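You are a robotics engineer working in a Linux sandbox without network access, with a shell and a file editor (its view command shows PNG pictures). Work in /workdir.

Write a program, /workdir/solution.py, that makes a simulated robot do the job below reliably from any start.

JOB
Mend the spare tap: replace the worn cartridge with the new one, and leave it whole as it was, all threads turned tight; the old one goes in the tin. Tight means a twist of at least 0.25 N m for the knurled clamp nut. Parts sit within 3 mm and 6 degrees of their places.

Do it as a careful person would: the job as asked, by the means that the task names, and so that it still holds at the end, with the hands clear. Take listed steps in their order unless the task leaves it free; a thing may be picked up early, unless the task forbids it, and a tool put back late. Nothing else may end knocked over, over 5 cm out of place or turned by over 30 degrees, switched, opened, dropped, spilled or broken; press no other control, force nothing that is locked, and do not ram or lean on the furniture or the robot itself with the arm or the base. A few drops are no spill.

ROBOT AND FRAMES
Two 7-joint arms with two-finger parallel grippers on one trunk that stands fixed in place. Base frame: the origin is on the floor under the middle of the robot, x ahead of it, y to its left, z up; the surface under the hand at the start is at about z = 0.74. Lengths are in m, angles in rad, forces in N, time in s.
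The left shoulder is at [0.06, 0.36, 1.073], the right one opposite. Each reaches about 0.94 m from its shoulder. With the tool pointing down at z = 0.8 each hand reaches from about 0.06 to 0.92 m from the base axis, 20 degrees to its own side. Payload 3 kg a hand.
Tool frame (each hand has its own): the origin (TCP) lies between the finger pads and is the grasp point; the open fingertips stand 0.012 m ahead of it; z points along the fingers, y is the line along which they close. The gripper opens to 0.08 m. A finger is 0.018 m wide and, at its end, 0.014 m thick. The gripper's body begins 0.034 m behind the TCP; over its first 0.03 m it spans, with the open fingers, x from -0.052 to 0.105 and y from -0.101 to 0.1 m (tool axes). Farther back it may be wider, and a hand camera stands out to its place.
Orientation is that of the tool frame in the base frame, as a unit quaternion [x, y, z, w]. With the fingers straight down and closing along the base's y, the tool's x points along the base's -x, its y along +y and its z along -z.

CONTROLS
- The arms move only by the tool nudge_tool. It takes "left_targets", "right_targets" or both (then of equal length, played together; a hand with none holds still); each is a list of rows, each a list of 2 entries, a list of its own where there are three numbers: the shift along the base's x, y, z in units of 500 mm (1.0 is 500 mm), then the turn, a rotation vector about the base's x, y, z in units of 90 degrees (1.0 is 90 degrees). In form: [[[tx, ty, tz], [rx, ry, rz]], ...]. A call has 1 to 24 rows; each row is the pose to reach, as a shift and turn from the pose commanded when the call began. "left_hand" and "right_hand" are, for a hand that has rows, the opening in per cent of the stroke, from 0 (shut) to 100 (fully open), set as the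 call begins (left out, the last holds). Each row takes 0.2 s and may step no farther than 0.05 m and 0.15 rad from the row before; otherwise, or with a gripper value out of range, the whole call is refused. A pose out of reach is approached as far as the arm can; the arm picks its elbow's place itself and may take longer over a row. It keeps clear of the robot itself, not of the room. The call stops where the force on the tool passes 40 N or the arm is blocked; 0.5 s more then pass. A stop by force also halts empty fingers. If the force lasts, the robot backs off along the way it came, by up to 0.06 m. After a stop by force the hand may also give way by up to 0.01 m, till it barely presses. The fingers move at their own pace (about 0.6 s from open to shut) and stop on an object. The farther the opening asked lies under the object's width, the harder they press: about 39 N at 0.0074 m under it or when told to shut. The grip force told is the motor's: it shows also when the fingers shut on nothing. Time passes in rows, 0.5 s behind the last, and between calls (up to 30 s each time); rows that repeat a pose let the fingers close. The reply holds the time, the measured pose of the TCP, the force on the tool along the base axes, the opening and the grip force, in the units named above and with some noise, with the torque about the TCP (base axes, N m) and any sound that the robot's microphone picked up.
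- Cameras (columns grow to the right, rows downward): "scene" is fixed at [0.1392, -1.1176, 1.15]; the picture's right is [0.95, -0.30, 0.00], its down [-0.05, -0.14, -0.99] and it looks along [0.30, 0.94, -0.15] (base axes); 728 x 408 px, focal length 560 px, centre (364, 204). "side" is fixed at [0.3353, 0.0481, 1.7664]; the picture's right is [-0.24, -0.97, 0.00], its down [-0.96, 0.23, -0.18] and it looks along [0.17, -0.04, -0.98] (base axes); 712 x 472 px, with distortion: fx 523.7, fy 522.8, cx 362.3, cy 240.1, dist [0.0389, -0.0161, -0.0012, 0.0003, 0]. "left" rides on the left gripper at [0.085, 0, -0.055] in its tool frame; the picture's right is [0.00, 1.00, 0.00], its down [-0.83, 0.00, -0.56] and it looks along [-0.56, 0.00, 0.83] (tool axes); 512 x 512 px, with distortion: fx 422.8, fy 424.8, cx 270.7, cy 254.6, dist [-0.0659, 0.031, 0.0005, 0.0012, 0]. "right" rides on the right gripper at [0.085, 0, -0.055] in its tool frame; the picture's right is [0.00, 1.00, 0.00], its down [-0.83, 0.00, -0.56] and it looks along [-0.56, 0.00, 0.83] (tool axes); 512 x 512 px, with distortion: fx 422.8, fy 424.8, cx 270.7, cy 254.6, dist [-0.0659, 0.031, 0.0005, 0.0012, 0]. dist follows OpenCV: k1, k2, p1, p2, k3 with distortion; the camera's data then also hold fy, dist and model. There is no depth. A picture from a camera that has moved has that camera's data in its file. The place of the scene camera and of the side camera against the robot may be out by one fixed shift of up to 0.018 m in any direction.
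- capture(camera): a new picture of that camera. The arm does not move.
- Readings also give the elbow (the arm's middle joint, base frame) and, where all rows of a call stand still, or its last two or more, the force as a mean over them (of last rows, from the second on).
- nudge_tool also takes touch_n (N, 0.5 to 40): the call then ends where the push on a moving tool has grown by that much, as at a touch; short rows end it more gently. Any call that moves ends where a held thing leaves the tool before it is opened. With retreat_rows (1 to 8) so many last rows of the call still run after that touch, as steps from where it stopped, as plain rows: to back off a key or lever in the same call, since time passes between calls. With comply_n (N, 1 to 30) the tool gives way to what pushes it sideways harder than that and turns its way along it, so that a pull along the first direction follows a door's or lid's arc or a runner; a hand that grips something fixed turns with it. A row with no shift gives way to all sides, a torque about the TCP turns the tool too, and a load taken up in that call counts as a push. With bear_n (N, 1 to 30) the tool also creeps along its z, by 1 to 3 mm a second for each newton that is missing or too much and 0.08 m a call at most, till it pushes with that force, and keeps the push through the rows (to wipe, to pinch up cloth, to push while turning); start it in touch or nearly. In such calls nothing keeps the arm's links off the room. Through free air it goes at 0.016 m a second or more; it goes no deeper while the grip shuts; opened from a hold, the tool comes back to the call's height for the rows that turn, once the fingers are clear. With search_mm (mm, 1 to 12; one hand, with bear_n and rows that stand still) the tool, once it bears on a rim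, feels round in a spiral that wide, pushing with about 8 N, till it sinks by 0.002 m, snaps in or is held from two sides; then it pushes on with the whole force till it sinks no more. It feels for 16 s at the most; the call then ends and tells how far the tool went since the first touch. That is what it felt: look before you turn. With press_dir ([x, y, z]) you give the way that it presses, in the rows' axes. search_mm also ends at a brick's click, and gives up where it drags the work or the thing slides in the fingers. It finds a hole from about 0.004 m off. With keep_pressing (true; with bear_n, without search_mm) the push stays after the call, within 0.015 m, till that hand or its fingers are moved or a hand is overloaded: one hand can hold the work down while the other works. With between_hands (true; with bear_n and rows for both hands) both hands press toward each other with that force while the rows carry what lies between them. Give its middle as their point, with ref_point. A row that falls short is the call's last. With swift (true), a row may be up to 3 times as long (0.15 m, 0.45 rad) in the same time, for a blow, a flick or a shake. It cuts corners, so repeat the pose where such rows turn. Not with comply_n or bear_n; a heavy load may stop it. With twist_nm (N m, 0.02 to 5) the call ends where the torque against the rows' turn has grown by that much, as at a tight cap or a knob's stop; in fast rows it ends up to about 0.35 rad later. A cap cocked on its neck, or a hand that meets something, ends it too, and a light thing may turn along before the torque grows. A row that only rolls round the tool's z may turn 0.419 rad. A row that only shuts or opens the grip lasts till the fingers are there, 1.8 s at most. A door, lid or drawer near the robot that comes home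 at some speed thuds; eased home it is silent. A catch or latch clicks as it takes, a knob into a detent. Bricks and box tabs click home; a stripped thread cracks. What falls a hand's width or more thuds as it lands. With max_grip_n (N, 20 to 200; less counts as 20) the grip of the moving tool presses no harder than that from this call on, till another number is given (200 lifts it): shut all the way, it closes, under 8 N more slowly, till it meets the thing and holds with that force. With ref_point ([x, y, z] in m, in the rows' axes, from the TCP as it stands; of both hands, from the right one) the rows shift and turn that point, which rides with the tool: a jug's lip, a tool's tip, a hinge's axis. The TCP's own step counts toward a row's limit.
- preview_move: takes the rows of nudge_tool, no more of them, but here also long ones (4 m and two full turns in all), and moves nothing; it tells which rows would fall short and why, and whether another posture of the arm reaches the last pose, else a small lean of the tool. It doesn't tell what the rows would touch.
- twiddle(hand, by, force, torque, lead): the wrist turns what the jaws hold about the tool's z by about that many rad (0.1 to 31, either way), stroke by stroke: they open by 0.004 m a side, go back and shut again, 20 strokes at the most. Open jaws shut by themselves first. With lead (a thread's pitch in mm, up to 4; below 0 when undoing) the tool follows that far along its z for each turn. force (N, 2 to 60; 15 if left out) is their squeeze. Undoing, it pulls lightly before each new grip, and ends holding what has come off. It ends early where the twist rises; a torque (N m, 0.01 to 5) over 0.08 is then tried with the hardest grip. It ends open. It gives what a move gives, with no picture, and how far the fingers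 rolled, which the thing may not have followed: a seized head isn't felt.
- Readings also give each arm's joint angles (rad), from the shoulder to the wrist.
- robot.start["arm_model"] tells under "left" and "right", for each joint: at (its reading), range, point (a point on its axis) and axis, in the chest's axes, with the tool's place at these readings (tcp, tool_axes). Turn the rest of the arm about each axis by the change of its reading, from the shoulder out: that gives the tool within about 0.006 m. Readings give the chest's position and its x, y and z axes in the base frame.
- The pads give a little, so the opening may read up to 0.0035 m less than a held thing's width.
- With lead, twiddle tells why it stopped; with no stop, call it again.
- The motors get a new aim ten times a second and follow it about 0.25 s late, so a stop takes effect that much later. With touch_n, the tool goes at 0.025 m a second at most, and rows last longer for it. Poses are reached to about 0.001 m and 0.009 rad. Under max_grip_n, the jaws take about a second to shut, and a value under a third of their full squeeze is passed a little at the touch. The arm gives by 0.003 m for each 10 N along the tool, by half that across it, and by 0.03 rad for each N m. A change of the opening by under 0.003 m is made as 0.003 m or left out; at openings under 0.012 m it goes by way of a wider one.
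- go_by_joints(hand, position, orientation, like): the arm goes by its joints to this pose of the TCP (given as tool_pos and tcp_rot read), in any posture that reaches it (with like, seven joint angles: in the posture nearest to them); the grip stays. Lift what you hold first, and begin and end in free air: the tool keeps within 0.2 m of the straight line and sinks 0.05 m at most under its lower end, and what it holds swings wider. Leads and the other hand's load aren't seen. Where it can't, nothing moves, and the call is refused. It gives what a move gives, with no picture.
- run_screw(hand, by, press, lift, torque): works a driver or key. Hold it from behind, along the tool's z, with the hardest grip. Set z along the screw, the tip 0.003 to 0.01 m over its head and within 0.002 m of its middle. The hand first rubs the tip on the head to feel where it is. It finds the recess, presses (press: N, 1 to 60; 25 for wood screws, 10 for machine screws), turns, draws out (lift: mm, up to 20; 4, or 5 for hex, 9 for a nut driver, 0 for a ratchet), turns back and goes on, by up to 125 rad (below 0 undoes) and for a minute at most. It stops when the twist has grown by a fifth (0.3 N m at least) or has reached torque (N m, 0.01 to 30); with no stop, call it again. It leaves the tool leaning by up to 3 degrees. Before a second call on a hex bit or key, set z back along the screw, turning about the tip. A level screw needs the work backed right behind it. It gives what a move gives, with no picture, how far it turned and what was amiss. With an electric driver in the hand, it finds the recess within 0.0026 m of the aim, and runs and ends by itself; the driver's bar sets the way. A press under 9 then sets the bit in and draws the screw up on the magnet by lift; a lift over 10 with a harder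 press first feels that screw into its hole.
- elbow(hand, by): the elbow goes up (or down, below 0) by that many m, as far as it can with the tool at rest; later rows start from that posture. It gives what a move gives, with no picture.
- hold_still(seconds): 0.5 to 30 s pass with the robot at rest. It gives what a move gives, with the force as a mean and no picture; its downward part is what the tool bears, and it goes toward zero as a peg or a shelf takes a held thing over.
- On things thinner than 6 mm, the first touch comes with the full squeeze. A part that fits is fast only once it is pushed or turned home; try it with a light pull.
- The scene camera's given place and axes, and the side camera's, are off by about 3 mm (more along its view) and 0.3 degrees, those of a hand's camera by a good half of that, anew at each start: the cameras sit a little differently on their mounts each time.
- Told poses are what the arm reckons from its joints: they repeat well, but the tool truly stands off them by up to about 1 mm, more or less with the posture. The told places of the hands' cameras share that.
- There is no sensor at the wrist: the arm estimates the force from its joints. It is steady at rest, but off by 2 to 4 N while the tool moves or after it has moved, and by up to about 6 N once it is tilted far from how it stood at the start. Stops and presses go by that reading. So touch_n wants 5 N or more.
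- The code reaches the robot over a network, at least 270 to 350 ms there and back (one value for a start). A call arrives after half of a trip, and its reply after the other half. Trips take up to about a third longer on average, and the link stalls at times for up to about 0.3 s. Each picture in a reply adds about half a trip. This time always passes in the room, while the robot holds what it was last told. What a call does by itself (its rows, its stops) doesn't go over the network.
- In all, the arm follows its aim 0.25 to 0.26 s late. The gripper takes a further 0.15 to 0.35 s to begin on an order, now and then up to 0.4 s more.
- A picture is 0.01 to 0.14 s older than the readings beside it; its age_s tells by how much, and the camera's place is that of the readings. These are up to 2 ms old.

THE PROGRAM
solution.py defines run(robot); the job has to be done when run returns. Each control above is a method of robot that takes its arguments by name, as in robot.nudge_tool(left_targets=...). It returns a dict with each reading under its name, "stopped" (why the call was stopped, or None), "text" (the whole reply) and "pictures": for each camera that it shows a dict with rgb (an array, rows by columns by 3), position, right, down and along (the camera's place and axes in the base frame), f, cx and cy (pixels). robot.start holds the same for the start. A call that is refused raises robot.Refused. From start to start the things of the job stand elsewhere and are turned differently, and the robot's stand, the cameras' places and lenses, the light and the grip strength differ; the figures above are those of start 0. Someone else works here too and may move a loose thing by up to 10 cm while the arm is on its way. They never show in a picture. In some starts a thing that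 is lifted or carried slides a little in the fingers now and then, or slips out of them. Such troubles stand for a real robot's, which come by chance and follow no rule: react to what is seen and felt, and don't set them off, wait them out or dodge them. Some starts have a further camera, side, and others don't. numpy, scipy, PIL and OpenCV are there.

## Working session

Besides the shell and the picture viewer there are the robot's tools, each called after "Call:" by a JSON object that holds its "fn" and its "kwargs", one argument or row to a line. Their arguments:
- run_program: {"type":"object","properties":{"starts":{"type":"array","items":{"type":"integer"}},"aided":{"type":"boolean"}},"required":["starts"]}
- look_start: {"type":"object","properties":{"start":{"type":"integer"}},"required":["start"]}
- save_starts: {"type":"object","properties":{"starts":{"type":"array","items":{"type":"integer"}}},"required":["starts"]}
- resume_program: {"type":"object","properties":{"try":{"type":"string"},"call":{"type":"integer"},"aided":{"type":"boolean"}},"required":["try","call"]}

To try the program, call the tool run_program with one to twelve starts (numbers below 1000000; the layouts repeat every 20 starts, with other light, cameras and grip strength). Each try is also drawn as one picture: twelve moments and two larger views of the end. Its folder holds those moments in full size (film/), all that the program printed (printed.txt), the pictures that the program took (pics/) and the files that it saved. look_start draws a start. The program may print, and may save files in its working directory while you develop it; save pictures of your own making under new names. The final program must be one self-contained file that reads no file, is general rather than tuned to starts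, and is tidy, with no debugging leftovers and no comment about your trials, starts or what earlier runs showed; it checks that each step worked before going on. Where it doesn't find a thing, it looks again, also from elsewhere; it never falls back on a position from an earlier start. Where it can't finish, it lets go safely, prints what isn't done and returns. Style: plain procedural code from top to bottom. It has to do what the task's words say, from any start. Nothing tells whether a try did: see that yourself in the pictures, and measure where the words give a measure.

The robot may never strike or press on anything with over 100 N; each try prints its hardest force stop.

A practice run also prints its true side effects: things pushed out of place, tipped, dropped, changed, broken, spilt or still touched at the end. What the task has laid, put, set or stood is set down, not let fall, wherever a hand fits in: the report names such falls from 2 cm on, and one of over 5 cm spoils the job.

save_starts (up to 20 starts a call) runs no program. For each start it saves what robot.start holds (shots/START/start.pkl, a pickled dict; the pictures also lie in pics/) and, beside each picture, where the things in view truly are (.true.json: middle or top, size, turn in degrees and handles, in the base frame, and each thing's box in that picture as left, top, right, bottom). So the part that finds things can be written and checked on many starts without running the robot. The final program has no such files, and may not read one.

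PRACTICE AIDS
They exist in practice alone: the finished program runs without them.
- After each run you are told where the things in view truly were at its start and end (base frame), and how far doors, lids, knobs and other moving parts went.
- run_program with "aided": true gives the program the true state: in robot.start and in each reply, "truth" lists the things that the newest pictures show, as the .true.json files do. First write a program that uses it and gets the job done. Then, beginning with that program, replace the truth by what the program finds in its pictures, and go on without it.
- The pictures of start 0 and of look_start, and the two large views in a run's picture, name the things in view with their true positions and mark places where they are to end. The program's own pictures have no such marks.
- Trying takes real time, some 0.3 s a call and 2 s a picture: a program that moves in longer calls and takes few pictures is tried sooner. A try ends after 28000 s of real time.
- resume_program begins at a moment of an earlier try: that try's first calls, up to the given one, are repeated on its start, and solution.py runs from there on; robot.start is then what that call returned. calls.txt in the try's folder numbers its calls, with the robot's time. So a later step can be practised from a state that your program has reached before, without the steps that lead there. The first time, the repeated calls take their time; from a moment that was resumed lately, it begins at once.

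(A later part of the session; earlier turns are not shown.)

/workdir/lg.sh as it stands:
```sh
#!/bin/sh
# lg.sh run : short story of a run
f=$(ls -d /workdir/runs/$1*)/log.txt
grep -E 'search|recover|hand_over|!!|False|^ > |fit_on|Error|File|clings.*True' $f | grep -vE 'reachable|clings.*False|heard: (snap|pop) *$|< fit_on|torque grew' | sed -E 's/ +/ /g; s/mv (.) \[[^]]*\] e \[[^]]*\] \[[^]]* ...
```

Call:
{"fn": "run_program", "kwargs": {
  "starts": [22,23,34,35,36,37,38,39],
  "aided": true
}}

```text
start 22: the program ran to its end; ended at 749 s after 418 calls; force stops 0; side effects: none; picture: runs/026_start22/film.png
truly, at the start (base frame, m): new cartridge middle [0.535, 0.181, 0.776], turned 178.0 degrees; dome cover middle [0.483, 0.05, 0.842], turned -90.0 degrees; spare tap lever middle [0.45, 0.05, 0.876], turned -90.0 degrees; scrap tray top [0.548, -0.085, 0.744], turned -90.0 degrees; swivel spout middle [0.43, 0.332, 0.825], turned -90.0 degrees; filter housing middle [0.573, 0.34, 0.798], turned -90.0 degrees; brown pizza box lid flap middle [0.635, -0.281, 0.741], turned to 0.0 degrees (shut 90.0, open 0.0); filter housing middle [0.573, 0.43, 0.798], turned -90.0 degrees; tin middle [0.548, -0.085, 0.753], turned -90.0 degrees; spout holder middle [0.448, 0.332, 0.751], turned -90.0 degrees; centring ring middle [0.333, 0.344, 0.746], turned -90.0 degrees; brown pizza box lid middle [0.635, -0.393, 0.741], turned to 0.0 degrees (shut 90.0, open 0.0); filter housing middle [0.573, 0.52, 0.798], turned -90.0 degrees; brown pizza box right lid wing middle [0.742, -0.39, 0.741], turned to 0.0 degrees (shut 90.0, open 0.0); leaflet middle [0.792, 0.109, 0.873], turned -87.0 degrees; centring ring middle [0.333, 0.422, 0.746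], turned -90.0 degrees
truly, at the end (base frame, m): new cartridge middle [0.483, 0.05, 0.841], turned 178.0 degrees; dome cover middle [0.483, 0.05, 0.842], turned -82.0 degrees; spare tap lever middle [0.45, 0.05, 0.876], turned -89.0 degrees; worn cartridge middle [0.548, -0.086, 0.78], turned -97.0 degrees; scrap tray top [0.548, -0.085, 0.744], turned -90.0 degrees; swivel spout middle [0.43, 0.332, 0.825], turned -90.0 degrees; centring ring middle [0.333, 0.422, 0.746], turned -90.0 degrees; centring ring middle [0.333, 0.344, 0.746], turned -90.0 degrees; filter housing middle [0.573, 0.43, 0.798], turned -90.0 degrees; centring ring middle [0.333, 0.5, 0.746], turned -90.0 degrees; filter housing middle [0.573, 0.34, 0.798], turned -90.0 degrees; spout holder middle [0.448, 0.332, 0.751], turned -90.0 degrees; filter housing middle [0.573, 0.52, 0.798], turned -90.0 degrees; filter base middle [0.453, 0.56, 0.763], turned -90.0 degrees; brown pizza box left lid wing middle [0.528, -0.39, 0.741], turned to 0.0 degrees (shut 90.0, open 0.0); brown pizza box left back ear middle [0.519, -0.51, 0.741], turned to 0.0 degrees (shut 90.0, open 0.0)
truly, parts that move: brown pizza box lid flap turns from 90 (shut) to 0 (open) degrees: 0 at the start, 0 to 0 on the way, 0 at the end; brown pizza box lid turns from 90 (shut) to 0 (open) degrees: 0 at the start, 0 to 0 on the way, 0 at the end; brown pizza box right lid wing turns from 90 (shut) to 0 (open) degrees: 0 at the start, 0 to 0 on the way, 0 at the end; brown pizza box left lid wing turns from 90 (shut) to 0 (open) degrees: 0 at the start, 0 to 0 on the way, 0 at the end; brown pizza box left back ear turns from 90 (shut) to 0 (open) degrees: 0 at the start, 0 to 0 on the way, 0 at the end; brown pizza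 box left side turns from 90 (shut) to 0 (open) degrees: 0 at the start, 0 to 0 on the way, 0 at the end; brown pizza box back wall turns from 90 (shut) to 0 (open) degrees: -0 at the start, -0 to -0 on the way, -0 at the end
The tap is mended, and the worn cartridge is in the tin.

start 23: the program ran to its end; ended at 804 s after 458 calls; force stops 0; side effects: none; picture: runs/026_start23/film.png
truly, at the start (base frame, m): new cartridge middle [0.541, 0.124, 0.776], turned 71.0 degrees; dome cover middle [0.483, 0.0, 0.842], turned -90.0 degrees; spare tap lever middle [0.45, 0.0, 0.876], turned -90.0 degrees; scrap tray top [0.548, -0.135, 0.744], turned -90.0 degrees; filter housing middle [0.573, 0.29, 0.798], turned -90.0 degrees; swivel spout middle [0.43, 0.282, 0.825], turned -90.0 degrees; filter housing middle [0.573, 0.38, 0.798], turned -90.0 degrees; spout holder middle [0.448, 0.282, 0.751], turned -90.0 degrees; filter housing middle [0.573, 0.47, 0.798], turned -90.0 degrees; leaflet middle [0.792, -0.005, 0.873], turned -98.0 degrees; tin middle [0.548, -0.135, 0.753], turned -90.0 degrees; centring ring middle [0.333, 0.294, 0.746], turned -90.0 degrees; brown pizza box lid flap middle [0.635, -0.331, 0.741], turned to 0.0 degrees (shut 90.0, open 0.0); leaflet middle [0.767, 0.51, 0.873], turned -90.0 degrees
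truly, at the end (base frame, m): new cartridge middle [0.483, 0.0, 0.841], turned 69.0 degrees; dome cover middle [0.483, 0.0, 0.842], turned -73.0 degrees; spare tap lever middle [0.45, 0.0, 0.876], turned -89.0 degrees; worn cartridge middle [0.549, -0.136, 0.78], turned -106.0 degrees; scrap tray top [0.548, -0.135, 0.744], turned -90.0 degrees; swivel spout middle [0.43, 0.282, 0.825], turned -90.0 degrees; centring ring middle [0.333, 0.372, 0.746], turned -90.0 degrees; centring ring middle [0.333, 0.45, 0.746], turned -90.0 degrees; filter housing middle [0.573, 0.38, 0.798], turned -90.0 degrees; centring ring middle [0.333, 0.294, 0.746], turned -90.0 degrees; filter housing middle [0.573, 0.47, 0.798], turned -90.0 degrees; filter base middle [0.453, 0.51, 0.763], turned -90.0 degrees; filter housing middle [0.573, 0.29, 0.798], turned -90.0 degrees; spout holder middle [0.448, 0.282, 0.751], turned -90.0 degrees; housing seal middle [0.333, 0.551, 0.743], turned -90.0 degrees; brown pizza box left lid wing middle [0.529, -0.44, 0.741], turned to 0.0 degrees (shut 90.0, open 0.0)
truly, parts that move: brown pizza box lid flap turns from 90 (shut) to 0 (open) degrees: 0 at the start, 0 to 0 on the way, 0 at the end; brown pizza box left lid wing turns from 90 (shut) to 0 (open) degrees: 0 at the start, 0 to 0 on the way, 0 at the end; brown pizza box left back ear turns from 90 (shut) to 0 (open) degrees: 0 at the start, 0 to 0 on the way, 0 at the end; brown pizza box lid turns from 90 (shut) to 0 (open) degrees: 0 at the start, 0 to 0 on the way, 0 at the end; brown pizza box right lid wing turns from 90 (shut) to 0 (open) degrees: 0 at the start, 0 to 0 on the way, 0 at the end; brown pizza box back wall turns from 90 (shut) to 0 (open) degrees: -0 at the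 start, -0 to -0 on the way, -0 at the end
The tap is mended, and the worn cartridge is in the tin.

start 34: the program ran to its end; ended at 786 s after 486 calls; force stops 0; side effects: none; picture: runs/026_start34/film.png
truly, at the start (base frame, m): new cartridge middle [0.705, -0.059, 0.776], turned -121.0 degrees; dome cover middle [0.583, -0.1, 0.842], turned -90.0 degrees; spare tap lever middle [0.55, -0.1, 0.876], turned -90.0 degrees; scrap tray top [0.479, -0.124, 0.744], turned -89.0 degrees; swivel spout middle [0.531, 0.182, 0.825], turned -90.0 degrees; filter housing middle [0.673, 0.19, 0.798], turned -90.0 degrees; filter housing middle [0.673, 0.28, 0.798], turned -90.0 degrees; spout holder middle [0.548, 0.182, 0.751], turned -90.0 degrees; filter housing middle [0.673, 0.37, 0.798], turned -90.0 degrees; leaflet middle [0.869, -0.06, 0.873], turned -96.0 degrees; centring ring middle [0.433, 0.194, 0.746], turned -90.0 degrees; centring ring middle [0.433, 0.272, 0.746], turned -90.0 degrees; tin middle [0.479, -0.124, 0.753], turned -89.0 degrees; brown pizza box lid flap middle [0.735, -0.431, 0.741], turned to 0.0 degrees (shut 90.0, open 0.0); brown pizza box left lid wing middle [0.628, -0.54, 0.741], turned to 0.0 degrees (shut 90.0, open 0.0); leaflet middle [0.867, 0.41, 0.873], turned -90.0 degrees
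truly, at the end (base frame, m): new cartridge middle [0.583, -0.1, 0.841], turned -122.0 degrees; knurled clamp nut middle [0.583, -0.1, 0.839], turned 163.0 degrees; dome cover middle [0.583, -0.1, 0.842], turned -100.0 degrees; spare tap lever middle [0.55, -0.1, 0.876], turned -90.0 degrees; worn cartridge middle [0.478, -0.125, 0.78], turned -99.0 degrees; scrap tray top [0.479, -0.124, 0.744], turned -89.0 degrees; centring ring middle [0.433, 0.35, 0.746], turned -90.0 degrees; housing seal middle [0.433, 0.451, 0.743], turned -90.0 degrees; centring ring middle [0.433, 0.272, 0.746], turned -90.0 degrees; housing seal middle [0.433, 0.538, 0.743], turned -90.0 degrees; filter base middle [0.553, 0.41, 0.763], turned -90.0 degrees; swivel spout middle [0.531, 0.182, 0.825], turned -90.0 degrees; centring ring middle [0.433, 0.194, 0.746], turned -90.0 degrees; housing seal middle [0.433, 0.625, 0.743], turned -90.0 degrees; filter housing middle [0.673, 0.37, 0.798], turned -90.0 degrees; filter housing middle [0.673, 0.28, 0.798], turned -90.0 degrees
truly, parts that move: brown pizza box lid flap turns from 90 (shut) to 0 (open) degrees: 0 at the start, 0 to 0 on the way, 0 at the end; brown pizza box left lid wing turns from 90 (shut) to 0 (open) degrees: 0 at the start, 0 to 0 on the way, 0 at the end; brown pizza box lid turns from 90 (shut) to 0 (open) degrees: 0 at the start, 0 to 0 on the way, 0 at the end; brown pizza box right lid wing turns from 90 (shut) to 0 (open) degrees: 0 at the start, 0 to 0 on the way, 0 at the end
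The tap is mended, and the worn cartridge is in the tin.

start 35: the program ran to its end; ended at 730 s after 403 calls; force stops 0; side effects: none; picture: runs/026_start35/film.png
truly, at the start (base frame, m): new cartridge middle [0.53, -0.001, 0.776], turned -33.0 degrees; dome cover middle [0.583, -0.1, 0.842], turned -90.0 degrees; spare tap lever middle [0.55, -0.1, 0.876], turned -90.0 degrees; scrap tray top [0.648, -0.235, 0.744], turned -90.0 degrees; swivel spout middle [0.53, 0.182, 0.825], turned -90.0 degrees; filter housing middle [0.673, 0.19, 0.798], turned -90.0 degrees; filter housing middle [0.673, 0.28, 0.798], turned -90.0 degrees; spout holder middle [0.548, 0.182, 0.751], turned -90.0 degrees; filter housing middle [0.673, 0.37, 0.798], turned -90.0 degrees; leaflet middle [0.827, -0.031, 0.873], turned -91.0 degrees; tin middle [0.648, -0.235, 0.753], turned -90.0 degrees; centring ring middle [0.433, 0.194, 0.746], turned -90.0 degrees; centring ring middle [0.433, 0.272, 0.746], turned -90.0 degrees
truly, at the end (base frame, m): new cartridge middle [0.583, -0.1, 0.841], turned -33.0 degrees; knurled clamp nut middle [0.583, -0.1, 0.839], turned 176.0 degrees; dome cover middle [0.583, -0.1, 0.842], turned -89.0 degrees; spare tap lever middle [0.55, -0.099, 0.876], turned -90.0 degrees; worn cartridge middle [0.649, -0.235, 0.78], turned -89.0 degrees; scrap tray top [0.648, -0.235, 0.744], turned -90.0 degrees; centring ring middle [0.433, 0.35, 0.746], turned -90.0 degrees; housing seal middle [0.433, 0.451, 0.743], turned -90.0 degrees; centring ring middle [0.433, 0.272, 0.746], turned -90.0 degrees; housing seal middle [0.433, 0.538, 0.743], turned -90.0 degrees; filter base middle [0.553, 0.41, 0.763], turned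 -90.0 degrees; swivel spout middle [0.53, 0.182, 0.825], turned -90.0 degrees; centring ring middle [0.433, 0.194, 0.746], turned -90.0 degrees; housing seal middle [0.433, 0.625, 0.743], turned -90.0 degrees; filter housing middle [0.673, 0.37, 0.798], turned -90.0 degrees; filter housing middle [0.673, 0.28, 0.798], turned -90.0 degrees
truly, parts that move: brown pizza box lid flap turns from 90 (shut) to 0 (open) degrees: 0 at the start, 0 to 0 on the way, 0 at the end; brown pizza box left lid wing turns from 90 (shut) to 0 (open) degrees: 0 at the start, 0 to 0 on the way, 0 at the end; brown pizza box lid turns from 90 (shut) to 0 (open) degrees: 0 at the start, 0 to 0 on the way, 0 at the end; brown pizza box right lid wing turns from 90 (shut) to 0 (open) degrees: 0 at the start, 0 to 0 on the way, 0 at the end
The tap is mended, and the worn cartridge is in the tin.

start 36: the program ran to its end; ended at 510 s after 313 calls; force stops 0; side effects: none; picture: runs/026_start36/film.png
truly, at the start (base frame, m): new cartridge middle [0.53, 0.227, 0.776], turned -164.0 degrees; dome cover middle [0.483, 0.05, 0.842], turned -90.0 degrees; spare tap lever middle [0.45, 0.05, 0.876], turned -90.0 degrees; scrap tray top [0.548, -0.085, 0.744], turned -90.0 degrees; filter housing middle [0.573, 0.34, 0.798], turned -90.0 degrees; swivel spout middle [0.43, 0.332, 0.825], turned -90.0 degrees; filter housing middle [0.573, 0.43, 0.798], turned -90.0 degrees; filter housing middle [0.573, 0.52, 0.798], turned -90.0 degrees; spout holder middle [0.448, 0.332, 0.751], turned -90.0 degrees; brown pizza box lid flap middle [0.635, -0.281, 0.741], turned to 0.0 degrees (shut 90.0, open 0.0); leaflet middle [0.766, 0.56, 0.873], turned -90.0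 degrees; leaflet middle [0.747, 0.106, 0.873], turned -87.0 degrees; tin middle [0.548, -0.085, 0.753], turned -90.0 degrees; brown pizza box lid middle [0.635, -0.393, 0.741], turned to 0.0 degrees (shut 90.0, open 0.0); filter base middle [0.453, 0.56, 0.763], turned -90.0 degrees; carbon cartridge middle [0.573, 0.637, 0.795], turned -90.0 degrees
truly, at the end (base frame, m): new cartridge middle [0.53, 0.227, 0.776], turned -164.0 degrees; knurled clamp nut middle [0.385, -0.091, 0.753], turned -123.0 degrees; dome cover middle [0.354, 0.09, 0.759], turned -74.0 degrees; spare tap lever middle [0.36, 0.214, 0.753], turned -135.0 degrees; worn cartridge middle [0.548, -0.086, 0.78], turned -89.0 degrees; scrap tray top [0.548, -0.085, 0.744], turned -90.0 degrees; swivel spout middle [0.43, 0.332, 0.825], turned -90.0 degrees; centring ring middle [0.333, 0.422, 0.746], turned -90.0 degrees; centring ring middle [0.333, 0.344, 0.746], turned -90.0 degrees; filter housing middle [0.573, 0.43, 0.798], turned -90.0 degrees; centring ring middle [0.333, 0.5, 0.746], turned -90.0 degrees; filter housing middle [0.573, 0.343, 0.798], turned -91.0 degrees; spout holder middle [0.448, 0.332, 0.751], turned -90.0 degrees; filter housing middle [0.573, 0.52, 0.798], turned -90.0 degrees; filter base middle [0.453, 0.56, 0.763], turned -90.0 degrees; brown pizza box left lid wing middle [0.528, -0.39, 0.741], turned to 0.0 degrees (shut 90.0, open 0.0)
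truly, parts that move: brown pizza box lid flap turns from 90 (shut) to 0 (open) degrees: 0 at the start, 0 to 0 on the way, 0 at the end; brown pizza box lid turns from 90 (shut) to 0 (open) degrees: 0 at the start, 0 to 0 on the way, 0 at the end; brown pizza box left lid wing turns from 90 (shut) to 0 (open) degrees: 0 at the start, 0 to 0 on the way, 0 at the end; brown pizza box right lid wing turns from 90 (shut) to 0 (open) degrees: 0 at the start, 0 to 0 on the way, 0 at the end; brown pizza box left side turns from 90 (shut) to 0 (open) degrees: 0 at the start, 0 to 0 on the way, 0 at the end; brown pizza box left back ear turns from 90 (shut) to 0 (open) degrees: 0 at the start, 0 to 0 on the way, 0 at the end
Stopped: the new cartridge could not be gripped. Not done: fit the new cartridge, fit the clamp nut, fit the dome cover, fit the lever, see that the worn cartridge is in the tin.

start 37: the program ran to its end; ended at 898 s after 529 calls; force stops 0; side effects: none; picture: runs/026_start37/film.png
truly, at the start (base frame, m): new cartridge middle [0.536, 0.112, 0.776], turned -82.0 degrees; dome cover middle [0.483, 0.0, 0.842], turned -90.0 degrees; spare tap lever middle [0.45, 0.0, 0.876], turned -90.0 degrees; scrap tray top [0.548, -0.135, 0.744], turned -90.0 degrees; filter housing middle [0.573, 0.29, 0.798], turned -90.0 degrees; filter housing middle [0.573, 0.38, 0.798], turned -90.0 degrees; swivel spout middle [0.43, 0.282, 0.825], turned -90.0 degrees; filter housing middle [0.573, 0.47, 0.798], turned -90.0 degrees; leaflet middle [0.767, 0.51, 0.873], turned -90.0 degrees; tin middle [0.548, -0.135, 0.753], turned -90.0 degrees; spout holder middle [0.448, 0.282, 0.751], turned -90.0 degrees; brown pizza box lid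 flap middle [0.635, -0.331, 0.741], turned to 0.0 degrees (shut 90.0, open 0.0); leaflet middle [0.793, 0.013, 0.873], turned -91.0 degrees; filter base middle [0.453, 0.51, 0.763], turned -90.0 degrees; brown pizza box left lid wing middle [0.529, -0.44, 0.741], turned to 0.0 degrees (shut 90.0, open 0.0)
truly, at the end (base frame, m): new cartridge middle [0.483, 0.0, 0.841], turned -84.0 degrees; knurled clamp nut middle [0.483, 0.0, 0.839], turned -162.0 degrees; dome cover middle [0.483, 0.0, 0.842], turned -111.0 degrees; spare tap lever middle [0.45, 0.0, 0.876], turned -90.0 degrees; worn cartridge middle [0.549, -0.135, 0.78], turned -111.0 degrees; scrap tray top [0.548, -0.135, 0.744], turned -90.0 degrees; swivel spout middle [0.43, 0.282, 0.825], turned -90.0 degrees; centring ring middle [0.333, 0.372, 0.746], turned -90.0 degrees; centring ring middle [0.333, 0.45, 0.746], turned -90.0 degrees; filter housing middle [0.573, 0.38, 0.798], turned -90.0 degrees; centring ring middle [0.333, 0.294, 0.746], turned -90.0 degrees; filter housing middle [0.573, 0.47, 0.798], turned -90.0 degrees; filter base middle [0.453, 0.51, 0.763], turned -90.0 degrees; filter housing middle [0.573, 0.29, 0.798], turned -90.0 degrees; spout holder middle [0.448, 0.282, 0.751], turned -90.0 degrees; housing seal middle [0.333, 0.551, 0.743], turned -90.0 degrees
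truly, parts that move: brown pizza box lid flap turns from 90 (shut) to 0 (open) degrees: 0 at the start, 0 to 0 on the way, 0 at the end; brown pizza box left lid wing turns from 90 (shut) to 0 (open) degrees: 0 at the start, 0 to 0 on the way, 0 at the end; brown pizza box left back ear turns from 90 (shut) to 0 (open) degrees: 0 at the start, 0 to 0 on the way, 0 at the end; brown pizza box lid turns from 90 (shut) to 0 (open) degrees: 0 at the start, 0 to 0 on the way, 0 at the end
The tap is mended, and the worn cartridge is in the tin.

start 38: the program ran to its end; ended at 686 s after 376 calls; force stops 0; side effects: none; picture: runs/026_start38/film.png
truly, at the start (base frame, m): new cartridge middle [0.641, 0.289, 0.776], turned 159.0 degrees; dome cover middle [0.583, 0.1, 0.842], turned -90.0 degrees; spare tap lever middle [0.55, 0.1, 0.876], turned -90.0 degrees; scrap tray top [0.503, 0.242, 0.744], turned -135.0 degrees; swivel spout middle [0.531, 0.382, 0.825], turned -90.0 degrees; filter housing middle [0.673, 0.39, 0.798], turned -90.0 degrees; centring ring middle [0.433, 0.394, 0.746], turned -90.0 degrees; tin middle [0.503, 0.242, 0.753], turned -135.0 degrees; spout holder middle [0.548, 0.382, 0.751], turned -90.0 degrees; centring ring middle [0.433, 0.472, 0.746], turned -90.0 degrees; filter housing middle [0.673, 0.48, 0.798], turned -90.0 degrees
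truly, at the end (base frame, m): new cartridge middle [0.583, 0.1, 0.841], turned 152.0 degrees; dome cover middle [0.583, 0.1, 0.842], turned 177.0 degrees; spare tap lever middle [0.55, 0.1, 0.876], turned -89.0 degrees; worn cartridge middle [0.502, 0.242, 0.78], turned -77.0 degrees; scrap tray top [0.503, 0.242, 0.744], turned -135.0 degrees; swivel spout middle [0.531, 0.382, 0.825], turned -90.0 degrees; centring ring middle [0.433, 0.394, 0.746], turned -90.0 degrees; centring ring middle [0.433, 0.472, 0.746], turned -90.0 degrees; centring ring middle [0.433, 0.55, 0.746], turned -90.0 degrees; spout holder middle [0.548, 0.382, 0.751], turned -90.0 degrees; tin middle [0.503, 0.242, 0.753], turned -135.0 degrees; filter housing middle [0.673, 0.39, 0.798], turned -90.0 degrees; filter housing middle [0.673, 0.48, 0.798], turned -90.0 degrees; housing seal middle [0.433, 0.651, 0.743], turned -90.0 degrees; brown pizza box left back ear middle [0.619, -0.46, 0.741], turned to 0.0 degrees (shut 90.0, open 0.0); filter base middle [0.553, 0.61, 0.763], turned -90.0 degrees
truly, parts that move: brown pizza box lid flap turns from 90 (shut) to 0 (open) degrees: 0 at the start, 0 to 0 on the way, 0 at the end; brown pizza box left back ear turns from 90 (shut) to 0 (open) degrees: 0 at the start, 0 to 0 on the way, 0 at the end; brown pizza box left lid wing turns from 90 (shut) to 0 (open) degrees: 0 at the start, 0 to 0 on the way, 0 at the end; brown pizza box lid turns from 90 (shut) to 0 (open) degrees: 0 at the start, 0 to 0 on the way, 0 at the end; brown pizza box right lid wing turns from 90 (shut) to 0 (open) degrees: 0 at the start, 0 to 0 on the way, 0 at the end; brown pizza box back wall turns from 90 (shut) to 0 (open) degrees: -0 at the start, -0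 to -0 on the way, -0 at the end
The tap is mended, and the worn cartridge is in the tin.

start 39: the program ran to its end; ended at 1009 s after 599 calls; force stops 1, the hardest at 40 N; side effects: none; picture: runs/026_start39/film.png
truly, at the start (base frame, m): new cartridge middle [0.55, 0.168, 0.776], turned 146.0 degrees; dome cover middle [0.483, 0.0, 0.842], turned -90.0 degrees; spare tap lever middle [0.45, 0.0, 0.876], turned -90.0 degrees; scrap tray top [0.548, -0.135, 0.744], turned -90.0 degrees; swivel spout middle [0.43, 0.282, 0.825], turned -90.0 degrees; filter housing middle [0.573, 0.29, 0.798], turned -90.0 degrees; filter housing middle [0.573, 0.38, 0.798], turned -90.0 degrees; brown pizza box lid flap middle [0.635, -0.331, 0.741], turned to 0.0 degrees (shut 90.0, open 0.0); leaflet middle [0.778, 0.009, 0.873], turned -104.0 degrees; tin middle [0.548, -0.135, 0.753], turned -90.0 degrees; spout holder middle [0.448, 0.282, 0.751], turned -90.0 degrees; filter housing middle [0.573, 0.47, 0.798], turned -90.0 degrees; centring ring middle [0.333, 0.294, 0.746], turned -90.0 degrees
truly, at the end (base frame, m): new cartridge middle [0.483, 0.0, 0.841], turned 131.0 degrees; knurled clamp nut middle [0.483, 0.0, 0.839], turned -89.0 degrees; dome cover middle [0.483, 0.0, 0.842], turned -117.0 degrees; spare tap lever middle [0.45, 0.0, 0.876], turned -90.0 degrees; worn cartridge middle [0.548, -0.136, 0.78], turned -103.0 degrees; scrap tray top [0.548, -0.135, 0.744], turned -90.0 degrees; swivel spout middle [0.43, 0.282, 0.825], turned -90.0 degrees; centring ring middle [0.333, 0.372, 0.746], turned -90.0 degrees; centring ring middle [0.333, 0.45, 0.746], turned -90.0 degrees; filter housing middle [0.573,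 0.38, 0.798], turned -90.0 degrees; centring ring middle [0.333, 0.294, 0.746], turned -90.0 degrees; filter housing middle [0.573, 0.47, 0.798], turned -90.0 degrees; filter base middle [0.453, 0.51, 0.763], turned -90.0 degrees; filter housing middle [0.573, 0.29, 0.798], turned -90.0 degrees; spout holder middle [0.448, 0.282, 0.751], turned -90.0 degrees; housing seal middle [0.333, 0.551, 0.743], turned -90.0 degrees
truly, parts that move: brown pizza box lid flap turns from 90 (shut) to 0 (open) degrees: 0 at the start, 0 to 0 on the way, 0 at the end; brown pizza box left lid wing turns from 90 (shut) to 0 (open) degrees: 0 at the start, 0 to 0 on the way, 0 at the end; brown pizza box lid turns from 90 (shut) to 0 (open) degrees: 0 at the start, 0 to 0 on the way, 0 at the end; brown pizza box left back ear turns from 90 (shut) to 0 (open) degrees: 0 at the start, 0 to 0 on the way, 0 at the end
The tap is mended, and the worn cartridge is in the tin.
```

```bash
cd /workdir; for s in 22 23 34 35 37 38 39; do echo "== $s"; ./lg.sh 026_start$s 170 30 | grep -v '^ > [lfswc][aiuh][ytre][_vhc]' ; done; echo == 36; awk '/> fit_on new/,0' runs/026_start36/log.txt | grep -E 'plan_grasp|!!|track' | cut -c1-250 | sed 's/^ *//' | head -8
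```

```text
== 22
== 23
 = track nut -> False v63 merit 0.02 [ 0.3522 -0.0228 0.7403] tilt 0.1 yaw -151.2 TRUE [0.378, -0.103, 0.753] foot 0.740 tilt 0 yaw 150.0 
 > search nut t=430
 < search -> None [ 0.3777 -0.1031 0.74 ] tilt 0.0 yaw -0.0 TRUE [0.378, -0.103, 0.753] foot 0.740 tilt 0 yaw 150.0 cpu 2.0
== 34
== 35
== 37
 mv l F [0.6, -1.0, 1.8] Tz 0.04 w 0.0384 j7 -0.468 !! heard: thud stopped in row 7 (left hand): the held thing left the tool; the commanded pose is now the measured one
 !! Dropped in set_down: nut
 !! Dropped in fetch: nut
 > recover nut t=572
 > search nut t=575
 < search -> None [0.4668 0.1737 0.74 ] tilt 0.0 yaw -0.0 TRUE [0.468, 0.174, 0.753] foot 0.740 tilt 0 yaw -49.0 cpu 2.1
 < recover -> None cpu 2.1
== 38
== 39
 mv l F [1.8, -0.2, 0.6] Tz 0.08 w 0.0488 j7 0.988 !! stopped in row 1 (left hand): the force on the tool passed its limit at 40 N (the readings are from after the 
 mv l F [3.0, -1.2, 1.8] Tz 0.22 w 0.0488 j7 0.778 !! stopped in row 2 (left hand): the held thing left the tool; the commanded pose is now the measured one
 < tighten -> False 
 < screw_on -> False cpu 1.0
 < clamp -> False cpu 1.0
 > search nut t=659
 < search -> None [0.4824 0.0004 0.8284] tilt 0.0 yaw 0.0 TRUE [0.483, 0.0, 0.841] foot 0.829 tilt 0 yaw 57.0 cpu 2.2
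== 36
= plan_grasp new -> [left, [ 0.5305  0.2272  0.8056 -0.      0.     -0.3434], 0.0095]  
= track new -> True v42 merit 0.58 [0.5302 0.2264 0.7395] tilt 0.1 yaw 0.0 TRUE [0.53, 0.227, 0.776] foot 0.740 tilt 0 yaw -74.0 
= plan_grasp new -> [left, [ 0.53    0.2267  0.8056 -0.      0.     -0.4448], 0.0095]  
= track new -> True v50 merit 0.60 [0.5303 0.2264 0.7394] tilt 0.1 yaw -0.0 TRUE [0.53, 0.227, 0.776] foot 0.740 tilt 0 yaw -74.0 
= plan_grasp new -> [left, [ 0.5301  0.2266  0.8056 -0.     -0.     -0.5153], 0.0095]  
= track new -> True v58 merit 0.61 [0.5304 0.2263 0.7395] tilt 0.1 yaw -0.0 TRUE [0.53, 0.227, 0.776] foot 0.740 tilt 0 yaw -74.0 
= plan_grasp new -> [left, [ 0.5301  0.2269  0.8056 -0.     -0.     -0.3756], 0.0095]  
= track new -> True v66 merit 0.60 [0.5306 0.2265 0.7395] tilt 0.1 yaw -0.0 TRUE [0.53, 0.227, 0.776] foot 0.740 tilt 0 yaw -74.0 
```

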